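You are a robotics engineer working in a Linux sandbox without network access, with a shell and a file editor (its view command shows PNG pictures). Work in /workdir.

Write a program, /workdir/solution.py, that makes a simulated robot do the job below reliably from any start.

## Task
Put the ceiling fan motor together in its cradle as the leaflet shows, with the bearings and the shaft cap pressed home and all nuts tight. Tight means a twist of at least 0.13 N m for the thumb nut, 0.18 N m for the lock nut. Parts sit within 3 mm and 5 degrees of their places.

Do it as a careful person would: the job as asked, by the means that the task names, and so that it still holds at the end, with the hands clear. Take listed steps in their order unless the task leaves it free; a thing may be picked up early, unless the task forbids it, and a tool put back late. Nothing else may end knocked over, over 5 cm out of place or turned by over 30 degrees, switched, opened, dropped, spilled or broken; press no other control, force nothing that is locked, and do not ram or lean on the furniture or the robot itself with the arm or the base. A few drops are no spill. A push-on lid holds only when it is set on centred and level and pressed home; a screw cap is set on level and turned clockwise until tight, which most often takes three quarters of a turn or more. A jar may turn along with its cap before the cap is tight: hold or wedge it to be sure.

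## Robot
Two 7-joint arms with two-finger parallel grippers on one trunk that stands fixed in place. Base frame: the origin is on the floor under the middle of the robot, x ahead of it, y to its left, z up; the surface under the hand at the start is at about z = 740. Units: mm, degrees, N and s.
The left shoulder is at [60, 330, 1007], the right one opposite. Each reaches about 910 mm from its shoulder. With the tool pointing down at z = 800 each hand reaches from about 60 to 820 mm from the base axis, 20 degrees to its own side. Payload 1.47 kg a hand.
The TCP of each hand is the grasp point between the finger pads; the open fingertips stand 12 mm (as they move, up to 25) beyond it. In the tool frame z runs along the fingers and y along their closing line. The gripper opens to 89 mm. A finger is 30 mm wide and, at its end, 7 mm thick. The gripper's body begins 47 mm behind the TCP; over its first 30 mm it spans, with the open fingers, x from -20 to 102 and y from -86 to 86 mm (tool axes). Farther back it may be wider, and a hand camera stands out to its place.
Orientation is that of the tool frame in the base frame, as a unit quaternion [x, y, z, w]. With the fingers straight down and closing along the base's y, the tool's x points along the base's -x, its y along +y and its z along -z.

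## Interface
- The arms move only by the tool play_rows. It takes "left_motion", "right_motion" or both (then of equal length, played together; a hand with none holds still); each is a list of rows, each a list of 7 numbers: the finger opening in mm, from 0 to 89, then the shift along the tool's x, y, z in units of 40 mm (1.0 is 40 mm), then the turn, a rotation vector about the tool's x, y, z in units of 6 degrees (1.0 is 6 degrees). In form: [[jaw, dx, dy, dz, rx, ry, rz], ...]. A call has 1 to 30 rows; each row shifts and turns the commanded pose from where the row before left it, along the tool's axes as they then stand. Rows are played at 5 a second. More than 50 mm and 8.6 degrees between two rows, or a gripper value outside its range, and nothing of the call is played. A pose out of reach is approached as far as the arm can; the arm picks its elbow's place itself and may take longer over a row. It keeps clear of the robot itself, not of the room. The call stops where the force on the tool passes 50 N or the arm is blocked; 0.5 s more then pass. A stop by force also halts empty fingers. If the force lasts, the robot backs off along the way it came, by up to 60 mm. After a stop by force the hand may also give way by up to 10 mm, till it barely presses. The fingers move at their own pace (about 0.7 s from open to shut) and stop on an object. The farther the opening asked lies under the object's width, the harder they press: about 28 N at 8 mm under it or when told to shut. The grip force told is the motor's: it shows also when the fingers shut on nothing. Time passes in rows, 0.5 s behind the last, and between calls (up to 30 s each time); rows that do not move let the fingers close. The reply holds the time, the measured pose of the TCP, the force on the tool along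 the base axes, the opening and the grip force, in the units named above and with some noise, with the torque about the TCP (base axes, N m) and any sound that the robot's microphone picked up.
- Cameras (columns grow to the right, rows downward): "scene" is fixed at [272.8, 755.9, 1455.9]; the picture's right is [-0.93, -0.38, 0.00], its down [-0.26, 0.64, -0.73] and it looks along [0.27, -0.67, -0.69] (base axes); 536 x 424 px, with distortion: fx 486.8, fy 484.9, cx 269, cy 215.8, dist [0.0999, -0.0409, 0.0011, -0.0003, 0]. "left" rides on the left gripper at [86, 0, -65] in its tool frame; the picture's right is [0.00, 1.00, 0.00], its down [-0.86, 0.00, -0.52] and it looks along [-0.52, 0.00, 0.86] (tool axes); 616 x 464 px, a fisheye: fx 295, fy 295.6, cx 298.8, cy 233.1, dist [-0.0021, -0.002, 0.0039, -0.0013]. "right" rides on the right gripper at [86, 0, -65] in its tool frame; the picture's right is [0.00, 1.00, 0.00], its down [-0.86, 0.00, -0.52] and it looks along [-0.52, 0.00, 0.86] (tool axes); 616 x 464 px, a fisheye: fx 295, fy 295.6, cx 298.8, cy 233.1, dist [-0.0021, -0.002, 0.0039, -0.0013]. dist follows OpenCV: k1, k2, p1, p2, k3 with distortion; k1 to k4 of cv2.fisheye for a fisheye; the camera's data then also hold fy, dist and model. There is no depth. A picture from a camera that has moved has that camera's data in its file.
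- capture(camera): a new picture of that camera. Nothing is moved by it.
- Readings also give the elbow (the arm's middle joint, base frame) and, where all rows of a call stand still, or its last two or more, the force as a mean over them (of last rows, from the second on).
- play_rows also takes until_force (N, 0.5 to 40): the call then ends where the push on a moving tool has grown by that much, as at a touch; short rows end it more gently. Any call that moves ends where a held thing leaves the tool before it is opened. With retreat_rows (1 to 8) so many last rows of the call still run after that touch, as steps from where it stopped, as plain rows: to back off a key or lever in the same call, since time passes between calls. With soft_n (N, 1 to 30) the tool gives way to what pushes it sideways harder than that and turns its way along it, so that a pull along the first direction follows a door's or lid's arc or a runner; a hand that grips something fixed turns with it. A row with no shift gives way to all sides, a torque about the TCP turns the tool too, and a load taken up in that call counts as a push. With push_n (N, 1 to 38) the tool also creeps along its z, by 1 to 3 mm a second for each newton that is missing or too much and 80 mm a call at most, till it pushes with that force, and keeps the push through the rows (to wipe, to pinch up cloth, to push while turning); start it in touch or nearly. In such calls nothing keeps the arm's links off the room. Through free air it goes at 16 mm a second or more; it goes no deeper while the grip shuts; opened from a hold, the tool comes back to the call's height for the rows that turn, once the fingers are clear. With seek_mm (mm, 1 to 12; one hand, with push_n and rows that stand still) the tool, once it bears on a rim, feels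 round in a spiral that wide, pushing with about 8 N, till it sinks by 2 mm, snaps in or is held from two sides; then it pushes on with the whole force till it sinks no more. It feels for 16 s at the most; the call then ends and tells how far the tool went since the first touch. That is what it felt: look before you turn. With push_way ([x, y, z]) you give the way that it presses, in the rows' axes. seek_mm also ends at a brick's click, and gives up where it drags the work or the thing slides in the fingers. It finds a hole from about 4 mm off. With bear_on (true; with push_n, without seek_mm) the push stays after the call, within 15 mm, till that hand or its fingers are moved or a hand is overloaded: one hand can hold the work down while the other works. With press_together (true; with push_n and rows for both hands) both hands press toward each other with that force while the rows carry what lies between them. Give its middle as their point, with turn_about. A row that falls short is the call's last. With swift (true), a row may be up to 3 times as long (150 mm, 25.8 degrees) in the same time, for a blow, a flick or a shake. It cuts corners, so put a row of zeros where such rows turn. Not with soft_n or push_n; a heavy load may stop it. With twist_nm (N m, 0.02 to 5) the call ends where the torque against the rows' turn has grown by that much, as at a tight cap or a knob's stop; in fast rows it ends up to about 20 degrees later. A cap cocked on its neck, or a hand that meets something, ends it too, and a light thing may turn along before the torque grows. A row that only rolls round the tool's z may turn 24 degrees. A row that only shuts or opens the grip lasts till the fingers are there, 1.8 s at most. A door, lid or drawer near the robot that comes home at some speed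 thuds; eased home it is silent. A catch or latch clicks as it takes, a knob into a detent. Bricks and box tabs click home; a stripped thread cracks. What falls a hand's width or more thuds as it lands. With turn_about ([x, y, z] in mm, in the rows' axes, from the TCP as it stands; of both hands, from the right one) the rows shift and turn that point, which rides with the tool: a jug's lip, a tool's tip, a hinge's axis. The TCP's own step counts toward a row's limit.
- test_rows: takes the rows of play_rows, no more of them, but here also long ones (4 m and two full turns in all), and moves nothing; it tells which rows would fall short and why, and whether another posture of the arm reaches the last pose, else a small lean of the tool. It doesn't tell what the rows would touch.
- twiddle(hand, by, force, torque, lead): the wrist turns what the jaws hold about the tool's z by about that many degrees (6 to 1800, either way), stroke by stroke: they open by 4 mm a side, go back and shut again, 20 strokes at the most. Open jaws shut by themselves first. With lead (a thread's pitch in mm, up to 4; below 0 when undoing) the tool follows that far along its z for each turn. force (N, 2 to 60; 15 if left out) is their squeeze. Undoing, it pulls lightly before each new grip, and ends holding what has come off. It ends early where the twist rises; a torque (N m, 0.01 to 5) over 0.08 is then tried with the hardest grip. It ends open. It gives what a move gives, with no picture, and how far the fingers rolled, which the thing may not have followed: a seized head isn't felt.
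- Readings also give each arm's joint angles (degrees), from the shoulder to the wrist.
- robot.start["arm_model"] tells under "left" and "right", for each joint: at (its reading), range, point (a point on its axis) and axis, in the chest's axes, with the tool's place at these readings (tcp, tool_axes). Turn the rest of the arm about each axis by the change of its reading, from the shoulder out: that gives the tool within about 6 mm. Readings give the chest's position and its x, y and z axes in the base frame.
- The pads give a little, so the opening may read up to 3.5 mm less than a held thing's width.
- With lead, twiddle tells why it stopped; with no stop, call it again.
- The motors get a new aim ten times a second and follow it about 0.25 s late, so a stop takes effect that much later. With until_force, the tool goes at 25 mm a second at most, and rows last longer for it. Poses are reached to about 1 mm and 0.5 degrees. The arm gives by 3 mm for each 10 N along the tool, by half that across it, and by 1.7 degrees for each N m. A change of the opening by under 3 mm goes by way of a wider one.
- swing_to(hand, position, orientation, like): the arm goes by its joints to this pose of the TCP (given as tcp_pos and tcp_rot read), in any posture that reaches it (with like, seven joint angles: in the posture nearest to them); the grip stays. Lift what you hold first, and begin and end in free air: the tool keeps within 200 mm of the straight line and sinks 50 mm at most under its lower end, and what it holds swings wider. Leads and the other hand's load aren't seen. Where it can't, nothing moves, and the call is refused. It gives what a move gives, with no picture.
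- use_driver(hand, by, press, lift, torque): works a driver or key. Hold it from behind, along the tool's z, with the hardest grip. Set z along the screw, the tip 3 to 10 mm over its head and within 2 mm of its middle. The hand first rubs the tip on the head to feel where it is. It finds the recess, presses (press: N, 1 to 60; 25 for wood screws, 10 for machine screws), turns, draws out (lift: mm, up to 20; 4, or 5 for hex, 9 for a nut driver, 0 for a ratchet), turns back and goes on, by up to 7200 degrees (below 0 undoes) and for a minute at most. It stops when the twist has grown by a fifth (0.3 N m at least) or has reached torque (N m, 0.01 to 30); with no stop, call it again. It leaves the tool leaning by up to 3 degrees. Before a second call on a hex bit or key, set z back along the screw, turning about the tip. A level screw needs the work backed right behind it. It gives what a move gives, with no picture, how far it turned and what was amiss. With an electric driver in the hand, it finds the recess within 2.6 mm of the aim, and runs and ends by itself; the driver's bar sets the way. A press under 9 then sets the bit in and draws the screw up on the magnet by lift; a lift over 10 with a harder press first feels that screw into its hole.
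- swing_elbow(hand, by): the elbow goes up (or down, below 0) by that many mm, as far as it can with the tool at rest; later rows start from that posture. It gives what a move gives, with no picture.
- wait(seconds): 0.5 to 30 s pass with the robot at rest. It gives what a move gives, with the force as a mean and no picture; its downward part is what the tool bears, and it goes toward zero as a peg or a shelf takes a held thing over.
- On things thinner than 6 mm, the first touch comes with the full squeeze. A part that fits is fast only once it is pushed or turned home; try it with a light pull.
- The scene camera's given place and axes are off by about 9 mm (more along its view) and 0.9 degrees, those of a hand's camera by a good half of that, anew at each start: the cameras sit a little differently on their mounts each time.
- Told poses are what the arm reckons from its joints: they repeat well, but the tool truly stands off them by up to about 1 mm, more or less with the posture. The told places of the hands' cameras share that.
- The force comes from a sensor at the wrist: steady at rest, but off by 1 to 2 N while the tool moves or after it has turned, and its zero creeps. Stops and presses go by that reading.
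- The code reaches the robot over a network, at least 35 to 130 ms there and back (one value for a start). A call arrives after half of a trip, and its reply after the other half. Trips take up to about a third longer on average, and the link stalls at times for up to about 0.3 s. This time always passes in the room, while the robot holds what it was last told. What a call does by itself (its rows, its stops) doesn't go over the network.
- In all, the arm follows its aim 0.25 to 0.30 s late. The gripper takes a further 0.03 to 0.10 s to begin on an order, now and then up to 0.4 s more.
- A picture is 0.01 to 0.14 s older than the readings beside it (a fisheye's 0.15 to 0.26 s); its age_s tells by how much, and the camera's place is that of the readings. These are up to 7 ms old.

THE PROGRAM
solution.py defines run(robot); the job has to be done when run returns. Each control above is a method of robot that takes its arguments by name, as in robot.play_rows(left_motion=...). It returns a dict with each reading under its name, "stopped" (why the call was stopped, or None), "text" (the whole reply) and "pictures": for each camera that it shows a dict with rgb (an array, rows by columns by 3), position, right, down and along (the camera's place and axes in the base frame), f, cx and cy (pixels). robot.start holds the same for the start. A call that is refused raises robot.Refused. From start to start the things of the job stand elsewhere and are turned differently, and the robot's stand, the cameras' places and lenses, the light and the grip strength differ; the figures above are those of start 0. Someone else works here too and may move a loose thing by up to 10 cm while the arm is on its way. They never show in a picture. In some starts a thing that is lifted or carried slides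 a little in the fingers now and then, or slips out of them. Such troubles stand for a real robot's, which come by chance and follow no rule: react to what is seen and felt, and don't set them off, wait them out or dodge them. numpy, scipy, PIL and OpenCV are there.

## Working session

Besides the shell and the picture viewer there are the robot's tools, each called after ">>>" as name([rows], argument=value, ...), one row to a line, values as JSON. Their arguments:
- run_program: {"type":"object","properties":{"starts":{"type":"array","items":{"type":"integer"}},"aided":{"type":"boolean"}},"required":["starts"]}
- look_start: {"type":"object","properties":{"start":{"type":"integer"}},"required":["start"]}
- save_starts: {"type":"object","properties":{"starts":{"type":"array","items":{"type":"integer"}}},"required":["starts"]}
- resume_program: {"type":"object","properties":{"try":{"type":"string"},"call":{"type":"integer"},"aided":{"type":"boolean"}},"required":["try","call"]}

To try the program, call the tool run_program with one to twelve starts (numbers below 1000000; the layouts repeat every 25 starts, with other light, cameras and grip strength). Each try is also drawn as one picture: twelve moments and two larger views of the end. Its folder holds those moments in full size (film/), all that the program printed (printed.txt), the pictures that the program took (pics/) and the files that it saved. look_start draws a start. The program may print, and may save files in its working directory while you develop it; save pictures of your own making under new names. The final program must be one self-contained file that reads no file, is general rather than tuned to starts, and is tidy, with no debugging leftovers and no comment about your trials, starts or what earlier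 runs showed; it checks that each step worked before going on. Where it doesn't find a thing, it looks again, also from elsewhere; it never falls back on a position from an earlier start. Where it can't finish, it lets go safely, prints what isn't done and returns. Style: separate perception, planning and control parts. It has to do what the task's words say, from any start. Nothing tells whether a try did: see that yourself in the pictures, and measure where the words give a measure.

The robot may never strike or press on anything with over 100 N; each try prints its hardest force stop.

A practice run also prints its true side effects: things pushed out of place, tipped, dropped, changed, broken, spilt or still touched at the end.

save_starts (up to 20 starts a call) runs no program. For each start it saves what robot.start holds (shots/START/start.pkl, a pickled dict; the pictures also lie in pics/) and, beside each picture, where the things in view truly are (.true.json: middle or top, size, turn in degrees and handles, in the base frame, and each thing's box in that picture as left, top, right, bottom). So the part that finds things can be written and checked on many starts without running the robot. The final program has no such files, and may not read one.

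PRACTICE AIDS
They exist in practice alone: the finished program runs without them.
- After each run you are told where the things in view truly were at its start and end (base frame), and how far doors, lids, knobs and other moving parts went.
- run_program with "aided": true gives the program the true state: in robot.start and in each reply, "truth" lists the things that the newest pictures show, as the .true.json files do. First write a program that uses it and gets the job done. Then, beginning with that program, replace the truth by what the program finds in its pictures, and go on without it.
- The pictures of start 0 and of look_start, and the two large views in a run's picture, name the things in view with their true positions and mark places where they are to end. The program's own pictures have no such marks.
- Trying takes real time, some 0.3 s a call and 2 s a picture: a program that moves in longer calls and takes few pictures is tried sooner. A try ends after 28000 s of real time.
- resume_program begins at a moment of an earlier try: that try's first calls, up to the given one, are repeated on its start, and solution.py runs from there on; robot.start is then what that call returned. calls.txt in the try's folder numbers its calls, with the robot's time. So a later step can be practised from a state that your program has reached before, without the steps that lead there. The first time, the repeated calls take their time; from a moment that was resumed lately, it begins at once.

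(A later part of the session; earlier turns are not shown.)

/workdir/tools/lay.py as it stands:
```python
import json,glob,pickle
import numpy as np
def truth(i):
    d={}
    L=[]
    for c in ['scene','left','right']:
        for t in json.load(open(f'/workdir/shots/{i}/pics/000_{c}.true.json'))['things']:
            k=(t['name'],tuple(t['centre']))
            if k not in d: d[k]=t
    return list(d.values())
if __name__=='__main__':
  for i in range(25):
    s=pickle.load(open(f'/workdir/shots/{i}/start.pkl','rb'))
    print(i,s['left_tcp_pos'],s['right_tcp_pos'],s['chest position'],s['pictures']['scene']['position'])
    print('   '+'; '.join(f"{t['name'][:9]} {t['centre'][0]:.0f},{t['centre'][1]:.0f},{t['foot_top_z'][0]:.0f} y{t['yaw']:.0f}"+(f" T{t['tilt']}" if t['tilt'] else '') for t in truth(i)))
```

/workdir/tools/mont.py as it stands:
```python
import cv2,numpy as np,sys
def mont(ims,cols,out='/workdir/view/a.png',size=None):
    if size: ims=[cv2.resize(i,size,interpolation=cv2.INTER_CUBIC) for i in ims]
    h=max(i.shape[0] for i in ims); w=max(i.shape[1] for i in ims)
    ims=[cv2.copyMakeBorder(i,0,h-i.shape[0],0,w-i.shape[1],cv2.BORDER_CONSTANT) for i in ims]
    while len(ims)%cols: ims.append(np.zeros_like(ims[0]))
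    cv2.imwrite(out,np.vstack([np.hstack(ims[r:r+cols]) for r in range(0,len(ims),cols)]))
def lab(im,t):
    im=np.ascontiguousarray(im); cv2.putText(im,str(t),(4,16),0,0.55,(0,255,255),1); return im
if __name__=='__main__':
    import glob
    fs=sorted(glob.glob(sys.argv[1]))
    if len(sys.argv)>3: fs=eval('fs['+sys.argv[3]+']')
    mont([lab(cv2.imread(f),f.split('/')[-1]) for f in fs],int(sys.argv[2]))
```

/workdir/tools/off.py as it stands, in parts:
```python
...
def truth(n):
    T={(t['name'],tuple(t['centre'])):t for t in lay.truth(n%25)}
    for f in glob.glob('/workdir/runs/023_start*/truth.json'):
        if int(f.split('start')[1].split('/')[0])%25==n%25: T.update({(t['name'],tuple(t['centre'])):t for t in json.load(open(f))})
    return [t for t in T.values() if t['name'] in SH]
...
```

View /workdir/view/a.png

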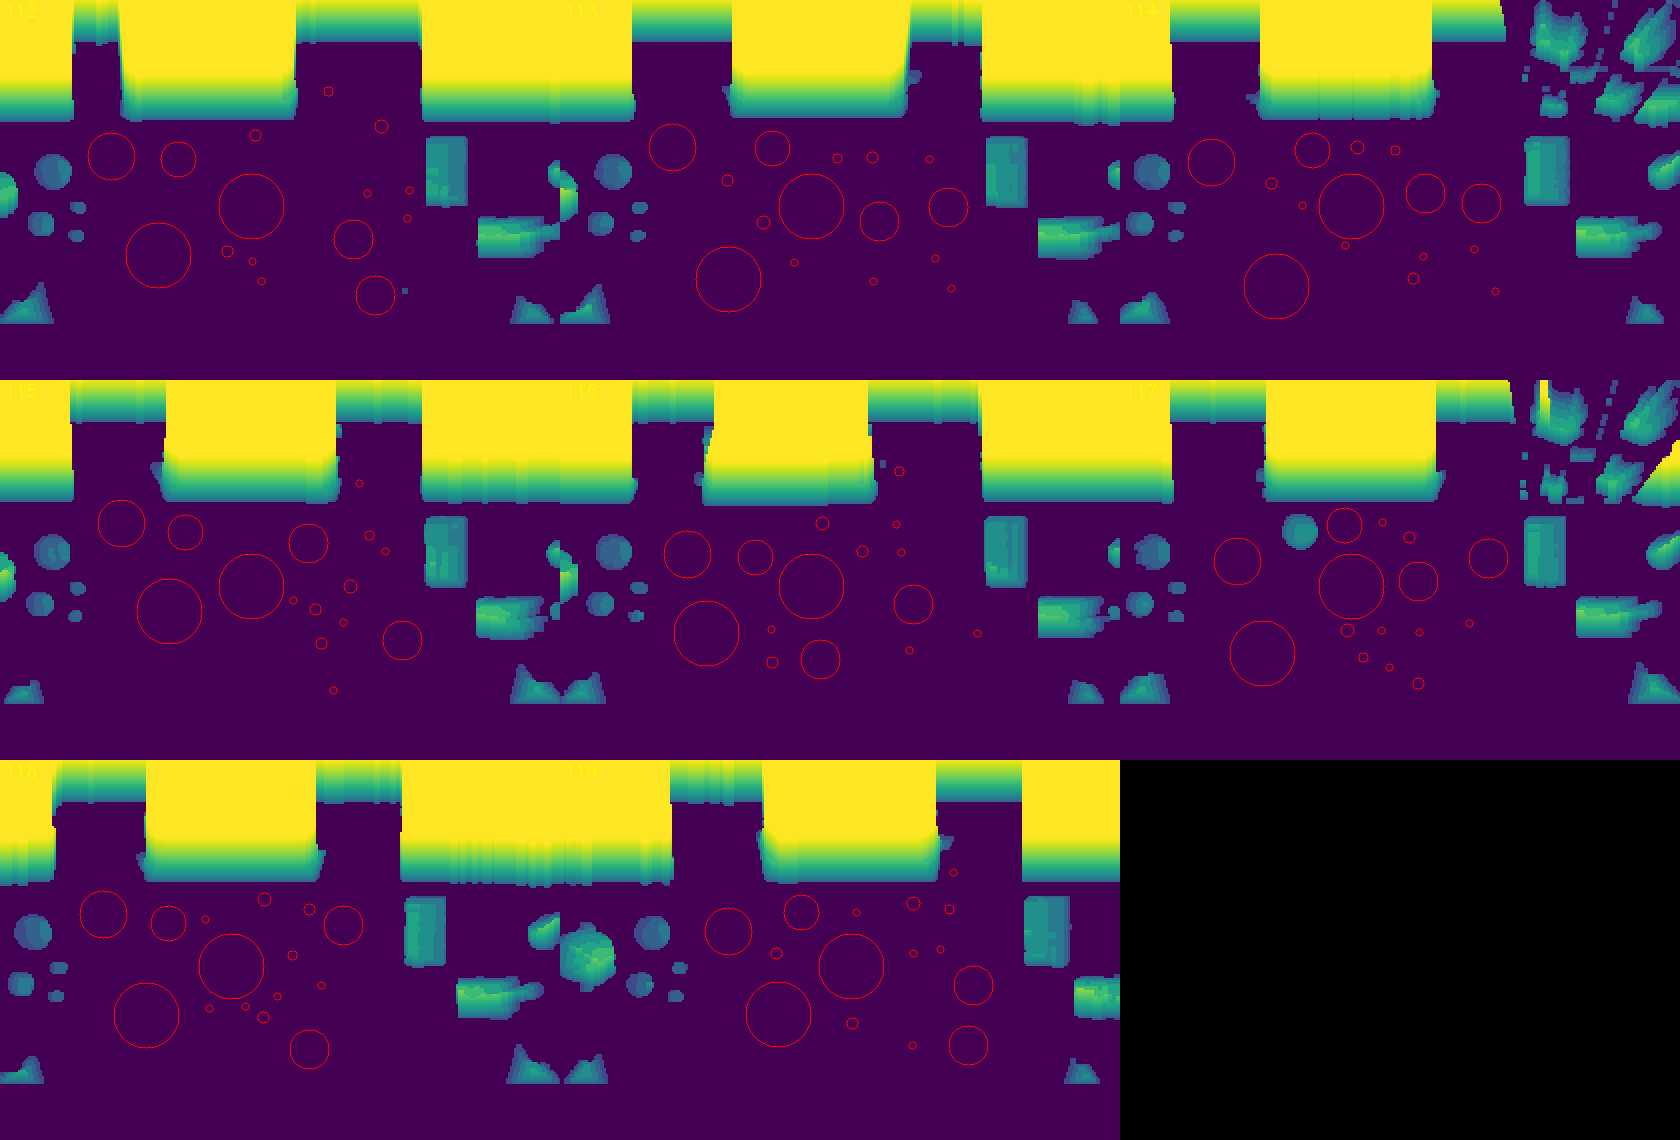

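```bash
cd /workdir; for r in 007 011 012; do echo "=== $r"; sed -n '/^def run/,$p' runs/${r}_start0/solution.py | cut -c1-260 | head -40; grep -v "^left to\|^right to\|fine\|^TRUE" runs/${r}_start0/printed.txt | cut -c1-250 | head -28; done
```

```text
=== 007
def run(robot):
    L=Arm(robot,'left'); Rr=Arm(robot,'right')
    L.move([450,100,1000],down(0),30)
    Rr.move([450,-130,1030],down(90-180,0)*Rot.identity())
    Rr.move([450,-150,1030],down(0,0))
    Rr.move([450,-90,1100],Rot.from_euler('x',75,degrees=True)*down(-90))
    Rr.pic()
    L.move([450,100,1000],down(90),30); Rr.pic()
    L.move([450,100,1000],down(90),89); Rr.pic()
    Rr.move([400,-400,1050],down())
    C=np.array([581,70.])
    L.move([416,85,830],down(30),50); c=find(robot,L,'red bearing')['centre']
    L.move([*c[:2],800]); c=find(robot,L,'red bearing')['centre']
    L.fine([*c[:2],746+tip(32)]); L.grip(0); L.up(60); L.pic()
    L.move([*C,830]); L.fine([*C,766+tip(32)]); L.pic()
    L.touch([0,0,-15],4); L.push(10); L.push(20); L.push(30); L.relax()
    L.grip(45); L.up(15); L.grip(10); truth(robot,'red bearing')
    L.touch([0,0,-25],4); L.push(10); L.push(20); L.push(30);L.push(38); L.relax(); L.up(60); truth(robot,'red bearing')
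    L.move([600,300,860],down(30),60)
    L.move([711,403,800],down(30),60); c=find(robot,L,'rotor ring')['centre']; L.fine([*c[:2],741.5+tip(64)],n=0); 
    L.grip(70); L.grip(76)
    L.up(15); L.take(robot.wait(seconds=0.5)); L.say('lifted'); L.pic(); truth(robot,'rotor ring')
    L.take(robot.wait(seconds=5)); L.say('lifted');  truth(robot,'rotor ring')
    L.touch([0,0,-20],4); L.grip(60); L.up(60)
    c=np.array(find(robot,L,'rotor ring')['centre']); y=L.R.apply([0,1,0])
    p=c+y*53.5; L.move([*p[:2],800],jaw=30); L.fine([*p[:2],749+tip(13)]); L.grip(0); L.up(15)
    L.take(robot.wait(seconds=0.5)); L.say('lifted'); L.pic(); truth(robot,'rotor ring')
    L.take(robot.wait(seconds=5)); L.say('lifted');  truth(robot,'rotor ring')
    L.touch([0,0,-20],4); L.grip(30); L.up(60)
grip 0 | p [415.1  85.  770.8] F [ 0.  -0.2 -0.1] M [0.01, -0.01, 0.0] open 31.9 28.3 | 
touch | p [581.   69.7 784.1] F [-0.1  0.5  0.9] M [0.04, 0.05, 0.0] open 31.9 27.3 | stopped in row 8 (left hand): the force on the tool changed by as much as was asked; the commanded pose now lies on the row's line, as far along as the tool got
push 10 {} | p [581.3  69.5 783.6] F [-2.7  0.6  9.5] M [0.34, 0.29, 0.0] open 31.9 27.7 | heard: snap
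push 20 {} | p [581.5  69.6 783.3] F [-6.3  3.5 17.9] M [0.27, 0.34, 0.04] open 31.9 28.3 | heard: pop
push 30 {} | p [581.5  69.6 783.3] F [-12.9   6.6  30. ] M [0.38, 0.47, 0.05] open 31.9 28.2 | heard: snap
relaxed 4 | p [580.8  69.7 783.4] F [ 2.  -0.4  1.7] M [0.07, 0.05, -0.04] open 31.9 28.3 | 
grip 45 | p [580.6  70.  782.2] F [ 0.3  0.2 -0.1] M [-0.04, 0.05, 0.0] open 44.9 0.1 | heard: pop
grip 10 | p [580.8  70.6 796.8] F [ 0.2  0.3 -0.2] M [-0.05, 0.03, -0.01] open 9.6 0.0 | 
touch | p [581.1  70.8 786.9] F [0.  0.3 0.7] M [0.0, 0.02, 0.0] open 9.6 0.5 | heard: snap / stopped in row 9 (left hand): the force on the tool changed by as much as was asked; the commanded pose now lies on the row's line, as far along as the tool
push 10 {} | p [581.7  70.  786.8] F [-3.2  2.  10.2] M [0.18, 0.18, -0.01] open 10.3 2.1 | 
push 20 {} | p [582.   69.8 786.7] F [-7.5  4.  20.2] M [0.16, 0.34, 0.0] open 10.3 1.7 | 
push 30 {} | p [582.2  69.5 786.7] F [-12.7   6.5  30.2] M [0.3, 0.52, -0.01] open 11.3 4.2 | 
push 38 {} | p [582.4  69.2 786.7] F [-16.6   8.4  38.4] M [0.43, 0.7, -0.01] open 11.5 5.4 | 
relaxed 1 | p [582.9  68.9 786.8] F [-0.5  0.6  1.5] M [-0.02, 0.11, -0.01] open 9.6 0.1 | stopped in row 1 (left hand): the held thing left the tool; the commanded pose is now the measured one
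grip 70 | p [711.6 402.3 760. ] F [-0.3  0.5 -2.8] M [0.0, 0.01, 0.02] open 69.6 0.1 | 
grip 76 | p [711.8 402.1 760.7] F [ 0.4  0.  -1.5] M [-0.03, 0.05, 0.01] open 76.1 0.0 | 
lifted | p [712.2 402.4 775.8] F [ 0.1  0.2 -0.2] M [-0.03, 0.02, 0.0] open 76.3 0.0 | 
lifted | p [712.2 402.4 775.9] F [0. 0. 0.] M [0.01, 0.0, 0.01] open 76.3 0.1 | 
touch | p [712.  402.3 770.4] F [-0.5  0.5  0.8] M [-0.05, 0.01, 0.01] open 76.1 0.1 | stopped in row 8 (left hand): the force on the tool changed by as much as was asked; the commanded pose now lies on the row's line, as far along as the tool got
grip 60 | p [712.  402.3 770.5] F [-0.1  0.3  0.1] M [-0.05, 0.0, 0.0] open 59.5 0.0 | 
grip 0 | p [685.3 447.1 773.5] F [-0.2 -0.3  0.7] M [0.03, -0.01, 0.05] open 14.9 27.5 | 
lifted | p [685.1 447.1 788.3] F [-0.1  0.3 -4.3] M [0.14, 0.09, 0.0] open 14.9 27.7 | 
lifted | p [685.2 447.1 788.4] F [-0.1  0.  -4. ] M [0.18, 0.09, 0.0] open 14.9 27.0 | 
touch | p [685.8 447.5 773.8] F [ 0.2  0.2 -1.8] M [-0.02, -0.04, 0.01] open 14.9 27.6 | stopped in row 14 (left hand): the force on the tool changed by as much as was asked; the commanded pose now lies on the row's line, as far along as the tool got
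grip 30 | p [685.6 447.2 773.9] F [0.5 0.2 0.2] M [-0.03, 0.07, 0.0] open 29.5 0.0 | 
=== 011
def run(robot):
    L=Arm(robot,'left'); Rr=Arm(robot,'right'); L.jaw=0
    C=np.array([582.7,70.])
    L.pic()
    for i in range(5):
        swivel(L,C,[0.15]*4+[0,0],push_n=5,push_way=way(L)); t=find(robot,L,'top cover')
        if t['foot_top_z'][0]<790: break
    L.push(8,n=12); find(robot,L,'top cover'); L.push(14); L.relax(); L.grip(52); L.up(130); truth(robot,'top cover','bottom cover')
    L.move([450,150,980],down(120),40); c=find(robot,L,'thumb nut',[477,139])['centre']
    L.move([*c[:2],830]); c=find(robot,L,'thumb nut',[477,139])['centre']; L.fine([*c[:2],753+tip(19)]); L.grip(0); L.up(70); L.pic()
    S=C+75*np.array([np.cos(np.radians(120)),np.sin(np.radians(120))])
    L.move([450,200,850],down(300-360+360-0)) if 0 else None
    L.move([500,200,850],down(210)); L.move([*S,850]); L.fine([*S,800+13+tip(19)]); find(robot,L,'thumb nut',S)
    L.touch([0,0,-20],3); find(robot,L,'thumb nut',S); L.push(8,seek_mm=3); find(robot,L,'thumb nut',S)
swivel | p [577.5  70.9 845.7] F [-0.3  1.6 -1.2] M [0.08, 0.02, 0.12] open 43.9 27.6 | 
FOUND top cover [578.0, 78.0, 810.0] 29.0 2 [787.0, 833.0]
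push 8 {} | p [578.2  70.7 833.6] F [-0.8  2.7  5.4] M [0.07, 0.09, 0.11] open 43.9 27.9 | 
FOUND top cover [578.0, 77.0, 798.0] 30.0 0 [778.0, 818.0]
push 14 {} | p [578.1  70.6 833.5] F [-3.5  5.1 12.3] M [0.06, 0.12, 0.06] open 43.9 28.2 | 
relaxed 2 | p [578.2  70.5 833.6] F [1.9 1.9 2.3] M [-0.1, 0.01, 0.0] open 43.9 28.1 | 
grip 52 | p [578.   70.6 833.6] F [ 0.1 -0.2  0.6] M [0.02, 0.07, 0.01] open 51.6 0.2 | 
FOUND thumb nut [477.0, 139.0, 752.0] 152.0 0 [740.0, 765.0]
FOUND thumb nut [477.0, 139.0, 752.0] 152.0 0 [740.0, 765.0]
grip 0 | p [477.3 138.7 778.9] F [-0.2 -0.5  0. ] M [0.06, -0.03, 0.0] open 19.2 27.4 | 
FOUND thumb nut [545.0, 133.0, 812.0] -118.0 0 [800.0, 825.0]
touch | p [545.5 134.9 826.2] F [ 0.7 -0.2  0.4] M [0.09, 0.06, 0.02] open 19.2 28.2 | stopped in row 10 (left hand): the force on the tool changed by as much as was asked; the commanded pose now lies on the row's line, as far along as the tool got
FOUND thumb nut [545.0, 133.0, 800.0] -117.0 0 [788.0, 813.0]
push 8 {'seek_mm': 3} | p [544.8 136.2 825.9] F [ 1.6 -0.7  0.5] M [0.1, 0.03, -0.01] open 19.2 28.0 | stopped in row 8 (left hand): it sank and bears again, or is held from two sides; the commanded pose is now the measured one
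FOUND thumb nut [545.0, 135.0, 800.0] -117.0 0 [788.0, 813.0]
=== 012
def run(robot):
    L=Arm(robot,'left'); Rr=Arm(robot,'right')
    Rr.move([400,-400,1050])
    L.move([450,200,900],down(150),40); c=find(robot,L,'thumb nut',[477,139])['centre']
    L.fine([*c[:2],757+tip(19)],n=0); L.grip(0)
    for by in (30,1000):
        L.take(robot.twiddle(hand='left',by=by)); L.say('tw'); print(L.last['time'],hand_yaw(L)); find(robot,L,'thumb nut',[477,139])
FOUND thumb nut [477.0, 139.0, 752.0] 152.0 0 [740.0, 765.0]
grip 0 | p [477.3 139.3 781. ] F [-1.2 -0.4 -0.3] M [-0.01, -0.16, -0.02] open 19.2 27.9 | 
tw | p [477.2 138.9 781. ] F [-0.4  0.2 -0.2] M [-0.06, -0.05, -0.01] open 29.3 0.1 | fingers rolled: 30.0 / strokes: 1
15.4 119.99828097976874
FOUND thumb nut [477.0, 138.0, 752.0] 121.0 0 [740.0, 765.0]
tw | p [476.5 139.4 783. ] F [ 0.   0.3 -0.3] M [-0.07, 0.0, 0.0] open 29.3 0.0 | fingers rolled: 1000.0 / strokes: 7
75.4 19.341070117441074
FOUND thumb nut [478.0, 139.0, 752.0] -161.0 0 [740.0, 765.0]
```

```bash
cd /workdir; python3 - <<'EOF'
import sys; sys.path.insert(0,'/workdir/tools')
from off import *
for i in range(25):
    T=truth(i); s=''
    for t in T:
        c=t['centre']; r=min(np.hypot(c[0]-60,c[1]-330),np.hypot(c[0]-60,c[1]+330))
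        if r>700 or r<300: s+='%s(%d,%d) %d; '%(t['name'][:9],c[0],c[1],r)
    print(i,len(T),s)
EOF
```

```text
0 15 round cap(763,-196) 715; shaft cap(718,-49) 715; 
1 15 rotor rin(760,362) 700; 
2 15 rotor rin(761,324) 701; thumb nut(821,-351) 761; lock nut(302,-207) 271; shaft cap(759,-64) 747; 
3 15 rotor rin(814,319) 754; canopy(825,-347) 765; 
4 15 rotor rin(870,308) 810; wound fan(728,25) 734; 
5 15 rotor rin(765,326) 705; round cap(796,-303) 736; thumb nut(316,-223) 277; red beari(754,-43) 751; 
6 14 rotor rin(818,399) 761; terminal (713,27) 719; thumb nut(305,-195) 279; 
7 15 terminal (738,108) 713; red beari(751,-20) 757; 
8 15 rotor rin(787,457) 738; round cap(801,-220) 749; 
9 15 rotor rin(802,339) 742; red beari(741,-12) 751; shaft cap(780,-338) 720; 
10 15 rotor rin(841,398) 783; canopy(342,-266) 289; thumb nut(738,11) 749; lock nut(744,-98) 722; 
11 15 rotor rin(764,294) 704; round cap(752,-120) 723; shaft cap(796,-288) 737; 
12 15 round cap(870,-124) 835; terminal (759,59) 749; blue bear(781,-257) 724; 
13 15 round cap(702,4) 720; 
14 15 round cap(722,10) 735; blue bear(729,103) 706; 
15 15 lock nut(838,-202) 788; 
16 15 round cap(868,-152) 827; thumb nut(737,-144) 702; blue bear(739,41) 737; 
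17 15 wound fan(733,136) 700; red beari(704,-25) 712; shaft cap(742,41) 740; 
18 15 terminal (725,-75) 712; blue bear(750,36) 750; 
19 15 thumb nut(717,-43) 716; lock nut(816,-285) 757; 
20 15 round cap(831,-222) 778; red beari(729,-32) 732; 
21 15 
22 15 thumb nut(343,-309) 283; 
23 15 thumb nut(750,-50) 744; red beari(796,-114) 767; blue bear(769,71) 754; 
24 15 wound fan(764,202) 715; thumb nut(807,97) 782; shaft cap(775,-147) 738; 
```

```bash
cd /workdir; for r in 010; do echo "=== $r"; sed -n '/^def run/,$p' runs/${r}_start0/solution.py | cut -c1-240 | head -30; grep -v "^left to\|^right to\|fine\|^TRUE" runs/${r}_start0/printed.txt | cut -c1-210 | head -26; done; echo; grep -h "tw \|twist" runs/01[3-9]*/printed.txt runs/02[01]*/printed.txt | cut -c1-330 | sed 's/| p .*open//' | tail -14; grep -h "seek" runs/0[012]*/printed.txt | sed 's/| p .*open//' | cut -c1-260 | sort | uniq | head
```

```text
=== 010
def run(robot):
    L=Arm(robot,'left'); Rr=Arm(robot,'right')
    C=np.array([582.7,70.])
    L.move([600,200,960],down(160,-20),40)
    c=find(robot,L,'wound fan stator')['centre']
    p=np.array([*c[:2],878.])-L.R.apply([0,0,10]); L.move(p+[0,0,50]); L.fine(p); L.grip(0); L.up(50,step=15); wait(robot,L)
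    p=np.array([*C,880.])-L.R.apply([0,0,10]); L.move(p+[0,0,50],step=15); L.fine(p+[0,0,35]); c=find(robot,L,'wound fan stator')['centre']; assert L.opening>5; L.fine(L.mp+[*(C-c[:2]),0])
    L.touch([0,0,-40],6); L.push(10,seek_mm=4); wait(robot,L); L.relax(); L.grip(30); L.up(50); truth(robot,'wound fan stator','red bearing')
    L.move([450,300,1000],down(120))
    R=down(-160,-38); Rr.move([550,-200,900],R,50)
    c=find(robot,Rr,'blue bearing')['centre']; p=corner(c,742,R,35)
    Rr.move(p+[0,0,40]); c=find(robot,Rr,'blue bearing')['centre']; p=corner(c,742,R,35); Rr.fine(p); Rr.grip(0); Rr.up(30)
    Rr.move([600,-100,950]); p=corner(C-[1,0],915,R,35); Rr.move(p+[0,0,10]); Rr.fine(p); find(robot,Rr,'blue bearing'); assert Rr.opening>5
    Rr.touch([0,0,-60],3); Rr.touch([0,0,-70],3); Rr.push(8); Rr.relax(); Rr.grip(45); Rr.up(130);  truth(robot,'blue bearing','wound fan stator')
    Rr.move([450,-300,1000])
    t=find(robot,L,'top cover'); a=np.radians(t['yaw']); c=np.array(t['centre'][:2])-9.5*np.array([-np.sin(a),np.cos(a)])
    yaw=160; R=down(yaw,-38); p=corner(c,767.5,R,42); L.move(p+[0,0,100],R,60); L.fine(p); L.grip(0); L.up(30); wait(robot,L); find(robot,L,'top cover')
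    d=(-90-t['yaw']+60)%120-60; R=down(yaw+d-1.5,-38); print(d)
    L.move([450,250,990]); p=corner(C+[0,-0.5],940,R,42); L.move(p+[0,0,5],R); L.fine(p); find(robot,L,'top cover');  assert L.opening>5
    L.touch([0,0,-60],3); L.pic(); L.touch([0,0,-80],5); find(robot,L,'top cover')
    L.push(8); find(robot,L,'top cover')
FOUND wound fan stator [725.0, 140.0, 825.0] -90.0 0 [750.0, 900.0]
grip 0 | p [721.9 140.9 887.3] F [0.3 0.7 0.6] M [0.05, 0.02, 0.02] open 7.9 27.7 | 
wait | p [721.8 141.3 936.6] F [-0.2 -0.3 -6.9] M [0.03, -0.01, 0.01] open 7.9 27.4 | 
FOUND wound fan stator [581.0, 69.0, 863.0] -91.0 0 [788.0, 939.0]
touch | p [581.5  72.4 890.8] F [ 0.3 -0.6 -4.1] M [0.02, -0.03, 0.0] open 7.9 28.1 | stopped in row 27 (left hand): the force on the tool changed by as much as was asked; the commanded pose now lies on the row
push 10 {'seek_mm': 4} | p [580.9  72.5 890.4] F [ 0.7 -1.1  0.5] M [0.01, -0.02, 0.01] open 7.9 27.5 | 
wait | p [581.   72.6 890.4] F [ 0.3 -1.3  0.6] M [0.03, 0.0, 0.02] open 7.9 27.7 | 
relaxed 0 | p [581.   72.6 890.4] F [ 0.3 -1.3  0.6] M [0.03, 0.0, 0.02] open 7.9 27.7 | 
grip 30 | p [580.6  72.9 890.6] F [ 0.3 -0.1  0. ] M [0.02, 0.03, 0.0] open 29.5 0.0 | 
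FOUND blue bearing [703.0, -126.0, 745.0] 5.0 0 [740.0, 751.0]
FOUND blue bearing [703.0, -126.0, 745.0] 5.0 0 [740.0, 751.0]
grip 0 | p [ 697.  -128.6  769.8] F [0.6 0.3 0.1] M [0.04, 0.1, -0.01] open 33.6 27.8 | 
FOUND blue bearing [582.0, 69.0, 919.0] 5.0 0 [914.0, 925.0]
touch | p [577.1  67.9 883.9] F [-0.2  0.  -0.5] M [-0.01, -0.03, 0.0] open 33.6 28.3 | 
touch | p [576.6  68.  823.7] F [-0.2  0.  -1.6] M [0.04, 0.0, 0.02] open 33.6 27.9 | heard: snap / stopped in row 28 (right hand): the force on the tool changed by as much as was asked; the commanded pose now 
push 8 {} | p [577.1  68.1 823.7] F [-3.4 -2.   7.1] M [-0.06, 0.12, 0.02] open 33.6 28.2 | 
relaxed 3 | p [577.1  68.1 823.7] F [-0.8 -0.5  2. ] M [0.02, -0.02, 0.01] open 33.6 27.6 | 
grip 45 | p [577.3  68.1 822.7] F [ 0.  -0.3  0. ] M [0.03, -0.01, 0.02] open 45.1 0.1 | 
FOUND top cover [420.0, 312.0, 760.0] 12.0 0 [740.0, 780.0]
grip 0 | p [416.4 304.9 795.8] F [ 0.9 -0.8 -0.1] M [0.17, 0.05, 0.01] open 43.9 28.0 | 
wait | p [417.1 304.7 825.9] F [-0.1 -0.4 -2.3] M [0.07, 0.0, 0.04] open 43.9 28.0 | 
FOUND top cover [420.0, 311.0, 790.0] 12.0 0 [770.0, 810.0]
18.0
FOUND top cover [577.0, 77.0, 932.0] 28.0 0 [912.0, 952.0]
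touch | p [577.3  70.5 907. ] F [ 0.4  0.3 -2.3] M [-0.02, 0.06, -0.03] open 43.9 27.4 | 
touch | p [578.4  70.5 848.9] F [-0.3 -0.3 -1.8] M [0.04, 0.02, 0.05] open 43.9 27.3 | stopped in row 25 (left hand): the force on the tool changed by as much as was asked; the commanded pose now lies on the ro

tw {'by': 90, 'torque': 0.3, 'lead': 0.8}  30.0 0.0 | fingers rolled: 90.0 / strokes: 2
tw {'by': 90, 'torque': 0.4, 'lead': 0.8}  30.5 0.0 | fingers rolled: 90.0 / strokes: 2
tw {'by': 90, 'torque': 0.55, 'lead': 0.8}  30.0 0.0 | fingers rolled: 90.0 / strokes: 2
tw {'by': 90, 'torque': 0.8, 'lead': 0.8}  30.5 0.1 | fingers rolled: 90.0 / strokes: 2
tw {'by': 360, 'torque': 0.22, 'lead': 1.0}  35.3 0.0 | fingers rolled: 360.0 / strokes: 4
tw {'by': 360, 'torque': 0.22, 'lead': 1.0}  35.3 0.0 | fingers rolled: 360.0 / strokes: 4
tw {'by': 360, 'torque': 0.22, 'lead': 1.0}  35.3 0.2 | fingers rolled: 360.0 / strokes: 4
tw {'by': 720, 'torque': 0.22, 'lead': 1.5}  35.3 0.1 | fingers rolled: 720.0 / strokes: 6
tw {'by': 180, 'torque': 0.22, 'lead': 1.5}  35.3 0.0 | fingers rolled: 180.0 / strokes: 3
tw {'by': 180, 'torque': 0.22, 'lead': 1.5}  35.3 0.1 | fingers rolled: 180.0 / strokes: 3
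tw {'by': 180, 'torque': 0.22, 'lead': 1.5}  35.3 0.0 | fingers rolled: 180.0 / strokes: 3
tw {'by': 180, 'torque': 0.22, 'lead': 1.5}  35.3 0.0 | fingers rolled: 180.0 / strokes: 3
tw {'by': 40, 'torque': 0.23, 'lead': 1.5}  35.5 0.1 | fingers rolled: 27.0 / strokes: 2 / stopped: the twist at the wrist rose to the torque asked for
holder  0.0 23.4 | fingers rolled: 27.0 / strokes: 2 / stopped: the twist at the wrist rose to the torque asked for
push 10 {'seek_mm': 3}  19.9 27.3 | right joints allow a turn about the tool's z of: [180.0, -200.0] / the right tool went since the first touch: [2.9, -4.2, -1.5]
push 10 {'seek_mm': 4}  0.0 23.3 | 
push 10 {'seek_mm': 4}  7.9 27.5 | 
push 10 {'seek_mm': 4}  7.9 27.6 | stopped in row 8 (left hand): it sank and bears again, or is held from two sides; the commanded pose is now the measured one
push 5 {'seek_mm': 2}  22.8 27.7 | right joints allow a turn about the tool's z of: [190.0, -190.0] / the right tool went since the first touch: [-0.7, -1.2, -0.5]
push 6 {'seek_mm': 3}  16.1 27.9 | right joints allow a turn about the tool's z of: [220.0, -160.0] / the right tool went since the first touch: [-2.1, 0.6, -0.1]
push 6 {'seek_mm': 3}  26.4 28.2 | right joints allow a turn about the tool's z of: [230.0, -160.0] / the right tool went since the first touch: [1.1, 0.9, -9.8] / stopped in row 8 (right hand): it sank and bears again, or is held from two sides; the commanded
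push 6 {'seek_mm': 3}  35.3 26.9 | right joints allow a turn about the tool's z of: [180.0, -200.0] / the right tool went since the first touch: [-0.3, 2.2, -0.6]
push 8 {'seek_mm': 3}  19.2 28.0 | stopped in row 8 (left hand): it sank and bears again, or is held from two sides; the commanded pose is now the measured one
```

```bash
cd /workdir; for r in 014 021; do echo "=== $r"; sed -n '/^def run/,$p' runs/${r}_start0/solution.py | cut -c1-250 | head -26; done; grep -v "^left to\|^right to\|fine\|^TRUE" runs/014_start0/printed.txt | cut -c1-230 | tail -12;  grep -v "^left to\|^right to\|fine\|^TRUE" runs/021_start0/printed.txt | sed 's/right joints allow[^/]*//' | cut -c1-260 | head -14
```

```text
=== 014
def run(robot):
    L=Arm(robot,'left'); Rr=Arm(robot,'right'); L.jaw=0
    C=np.array([582.7,70.]); S=np.array([545,135])
    L.move(L.p,down(320)); L.say('turned')
    for i in range(20):
        r=L.play([[0,0,0,0,0,0,0]]+[[0,0,0,0.8*20/360/40,0,0,20/6]]*8,twist_nm=0.08); L.say('stroke %d yaw %.1f t %.1f'%(i,hand_yaw(L),r['time']))
        if r['stopped']: break
        L.play([[27,0,0,0,0,0,0]]+[[27,0,0,0,0,0,-20/6]]*8)
    wait(robot,L); find(robot,L,'thumb nut',S)
    for i in range(6):
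        L.play([[0,0,0,0,0,0,3/6]]*3+[[0,0,0,0,0,0,0]]*3); L.say('more %.1f'%hand_yaw(L)); t=find(robot,L,'thumb nut',S)
=== 021
def run(robot):
    L=Arm(robot,'left'); R=Arm(robot,'right'); R.jaw=35
    C=np.array([582,69.3]); u=np.array([np.cos(np.radians(75)),np.sin(np.radians(75))])
    R.move([700,-200,930],down(-240))
    pick(robot,R,'round capacitor',25,27,lambda t:-240); R.move(R.p+[-60,0,60])
    put(robot,R,'round capacitor',C-29.5*u,912,845,25,27,-105)
    R.move([680,-220,940],down(-180))
    t=pick(robot,R,'terminal block',12,30,lambda t:t['yaw']-270)
    put(robot,R,'terminal block',C+28.5*u,912,845,12,30,-105)
    R.move([589,-200,940],down(-180))
    pick(robot,R,'canopy',55,36,lambda t:-180)
    put(robot,R,'canopy',C,910,862,55,36,-150)
    R.move([690,-60,940],down(-200))
    pick(robot,R,'shaft cap',3,20,lambda t:-230)
    put(robot,R,'shaft cap',C,915,910,3,20,-150,f=10)
    R.grip(0); R.touch([0,0,-40],3); R.push(20); find(robot,R,'shaft cap'); R.push(33); find(robot,R,'shaft cap'); R.up(50); R.move(R.p+[-20,-60,0]); R.pic(); robot.capture(camera='scene')
more -129.2 | p [545.4 136.3 825.9] F [-0.2 -0.6  0.3] M [0.05, -0.04, 0.04] open 19.2 28.3 | 
FOUND thumb nut [545.0, 135.0, 795.0] -128.0 0 [783.0, 808.0]
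more -138.1 | p [545.5 136.3 825.9] F [ 0.  -0.6  0.3] M [0.04, -0.04, 0.07] open 19.2 27.6 | 
FOUND thumb nut [545.0, 135.0, 795.0] -137.0 0 [783.0, 808.0]
more -147.0 | p [545.6 136.3 825.9] F [-0.2 -0.4 -0.1] M [0.04, -0.07, 0.1] open 19.2 28.0 | 
FOUND thumb nut [545.0, 135.0, 795.0] -144.0 0 [783.0, 808.0]
more -156.1 | p [545.6 136.1 825.8] F [ 2.4 -0.5  0.2] M [0.08, -0.05, 0.13] open 19.7 28.0 | 
FOUND thumb nut [545.0, 135.0, 795.0] -150.0 0 [783.0, 808.0]
more -164.9 | p [545.2 136.  825.8] F [ 0.  -0.6  0.4] M [0.03, -0.03, 0.08] open 19.9 28.0 | 
FOUND thumb nut [545.0, 135.0, 795.0] -151.0 0 [783.0, 808.0]
more -173.8 | p [545.2 135.9 825.8] F [ 0.3 -0.2  0.2] M [0.02, -0.01, 0.05] open 19.9 27.4 | 
FOUND thumb nut [545.0, 135.0, 795.0] -151.0 0 [783.0, 808.0]
FOUND round capacitor [763.0, -196.0, 762.0] -70.0 0 [740.0, 785.0]
   SHORT | p [ 750.3 -197.7  928.6] F [ 0.2  0.  -0.4] M [-0.01, 0.03, -0.01] open 46.8 0.0 | right hand out of reach, approached as far as the arm can: row 2 (row 2: the arm is stretched; short by 12.0 mm and 0.0 degrees) / 
FOUND round capacitor [763.0, -196.0, 762.0] -70.0 0 [740.0, 785.0]
grip 0 | p [ 764.  -196.5  790.3] F [ 0.2 -0.3  0.1] M [0.02, 0.06, -0.01] open 26.4 27.9 | 
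touch | p [574.6  40.9 886.2] F [0.1 0.2 0.5] M [0.01, 0.01, 0.0] open 26.4 27.3 | / stopped in row 9 (right hand): the force on the tool changed by as much as was asked; the commanded pose now lies on the row's line, as far along as the tool got
FOUND round capacitor [575.0, 38.0, 858.0] 65.0 0 [836.0, 881.0]
push 6 {'seek_mm': 3} | p [576.3  41.9 876.1] F [0.2 0.4 0.9] M [0.04, 0.0, 0.01] open 26.4 28.2 | / the right tool went since the first touch: [1.1, 0.9, -9.8] / stopped in row 8 (right hand): it sank and bears again, or is held from two sides; the commanded 
FOUND round capacitor [576.0, 40.0, 848.0] 65.0 0 [826.0, 871.0]
relaxed 0 | p [576.3  41.9 876.1] F [0.2 0.4 0.9] M [0.04, 0.0, 0.01] open 26.4 28.2 | / the right tool went since the first touch: [1.1, 0.9, -9.8] / stopped in row 8 (right hand): it sank and bears again, or is held from two sides; the commanded pose is now 
grip 37 | p [576.3  41.9 876.1] F [ 0.1 -0.1  0. ] M [0.01, 0.01, 0.0] open 37.2 0.0 | 
FOUND round capacitor [576.0, 40.0, 848.0] 65.0 0 [826.0, 871.0]
FOUND round capacitor [576.0, 40.0, 848.0] 65.0 0 [826.0, 871.0]
FOUND terminal block [709.0, -244.0, 752.0] 94.0 0 [740.0, 764.0]
FOUND terminal block [709.0, -244.0, 752.0] 94.0 0 [740.0, 764.0]
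```

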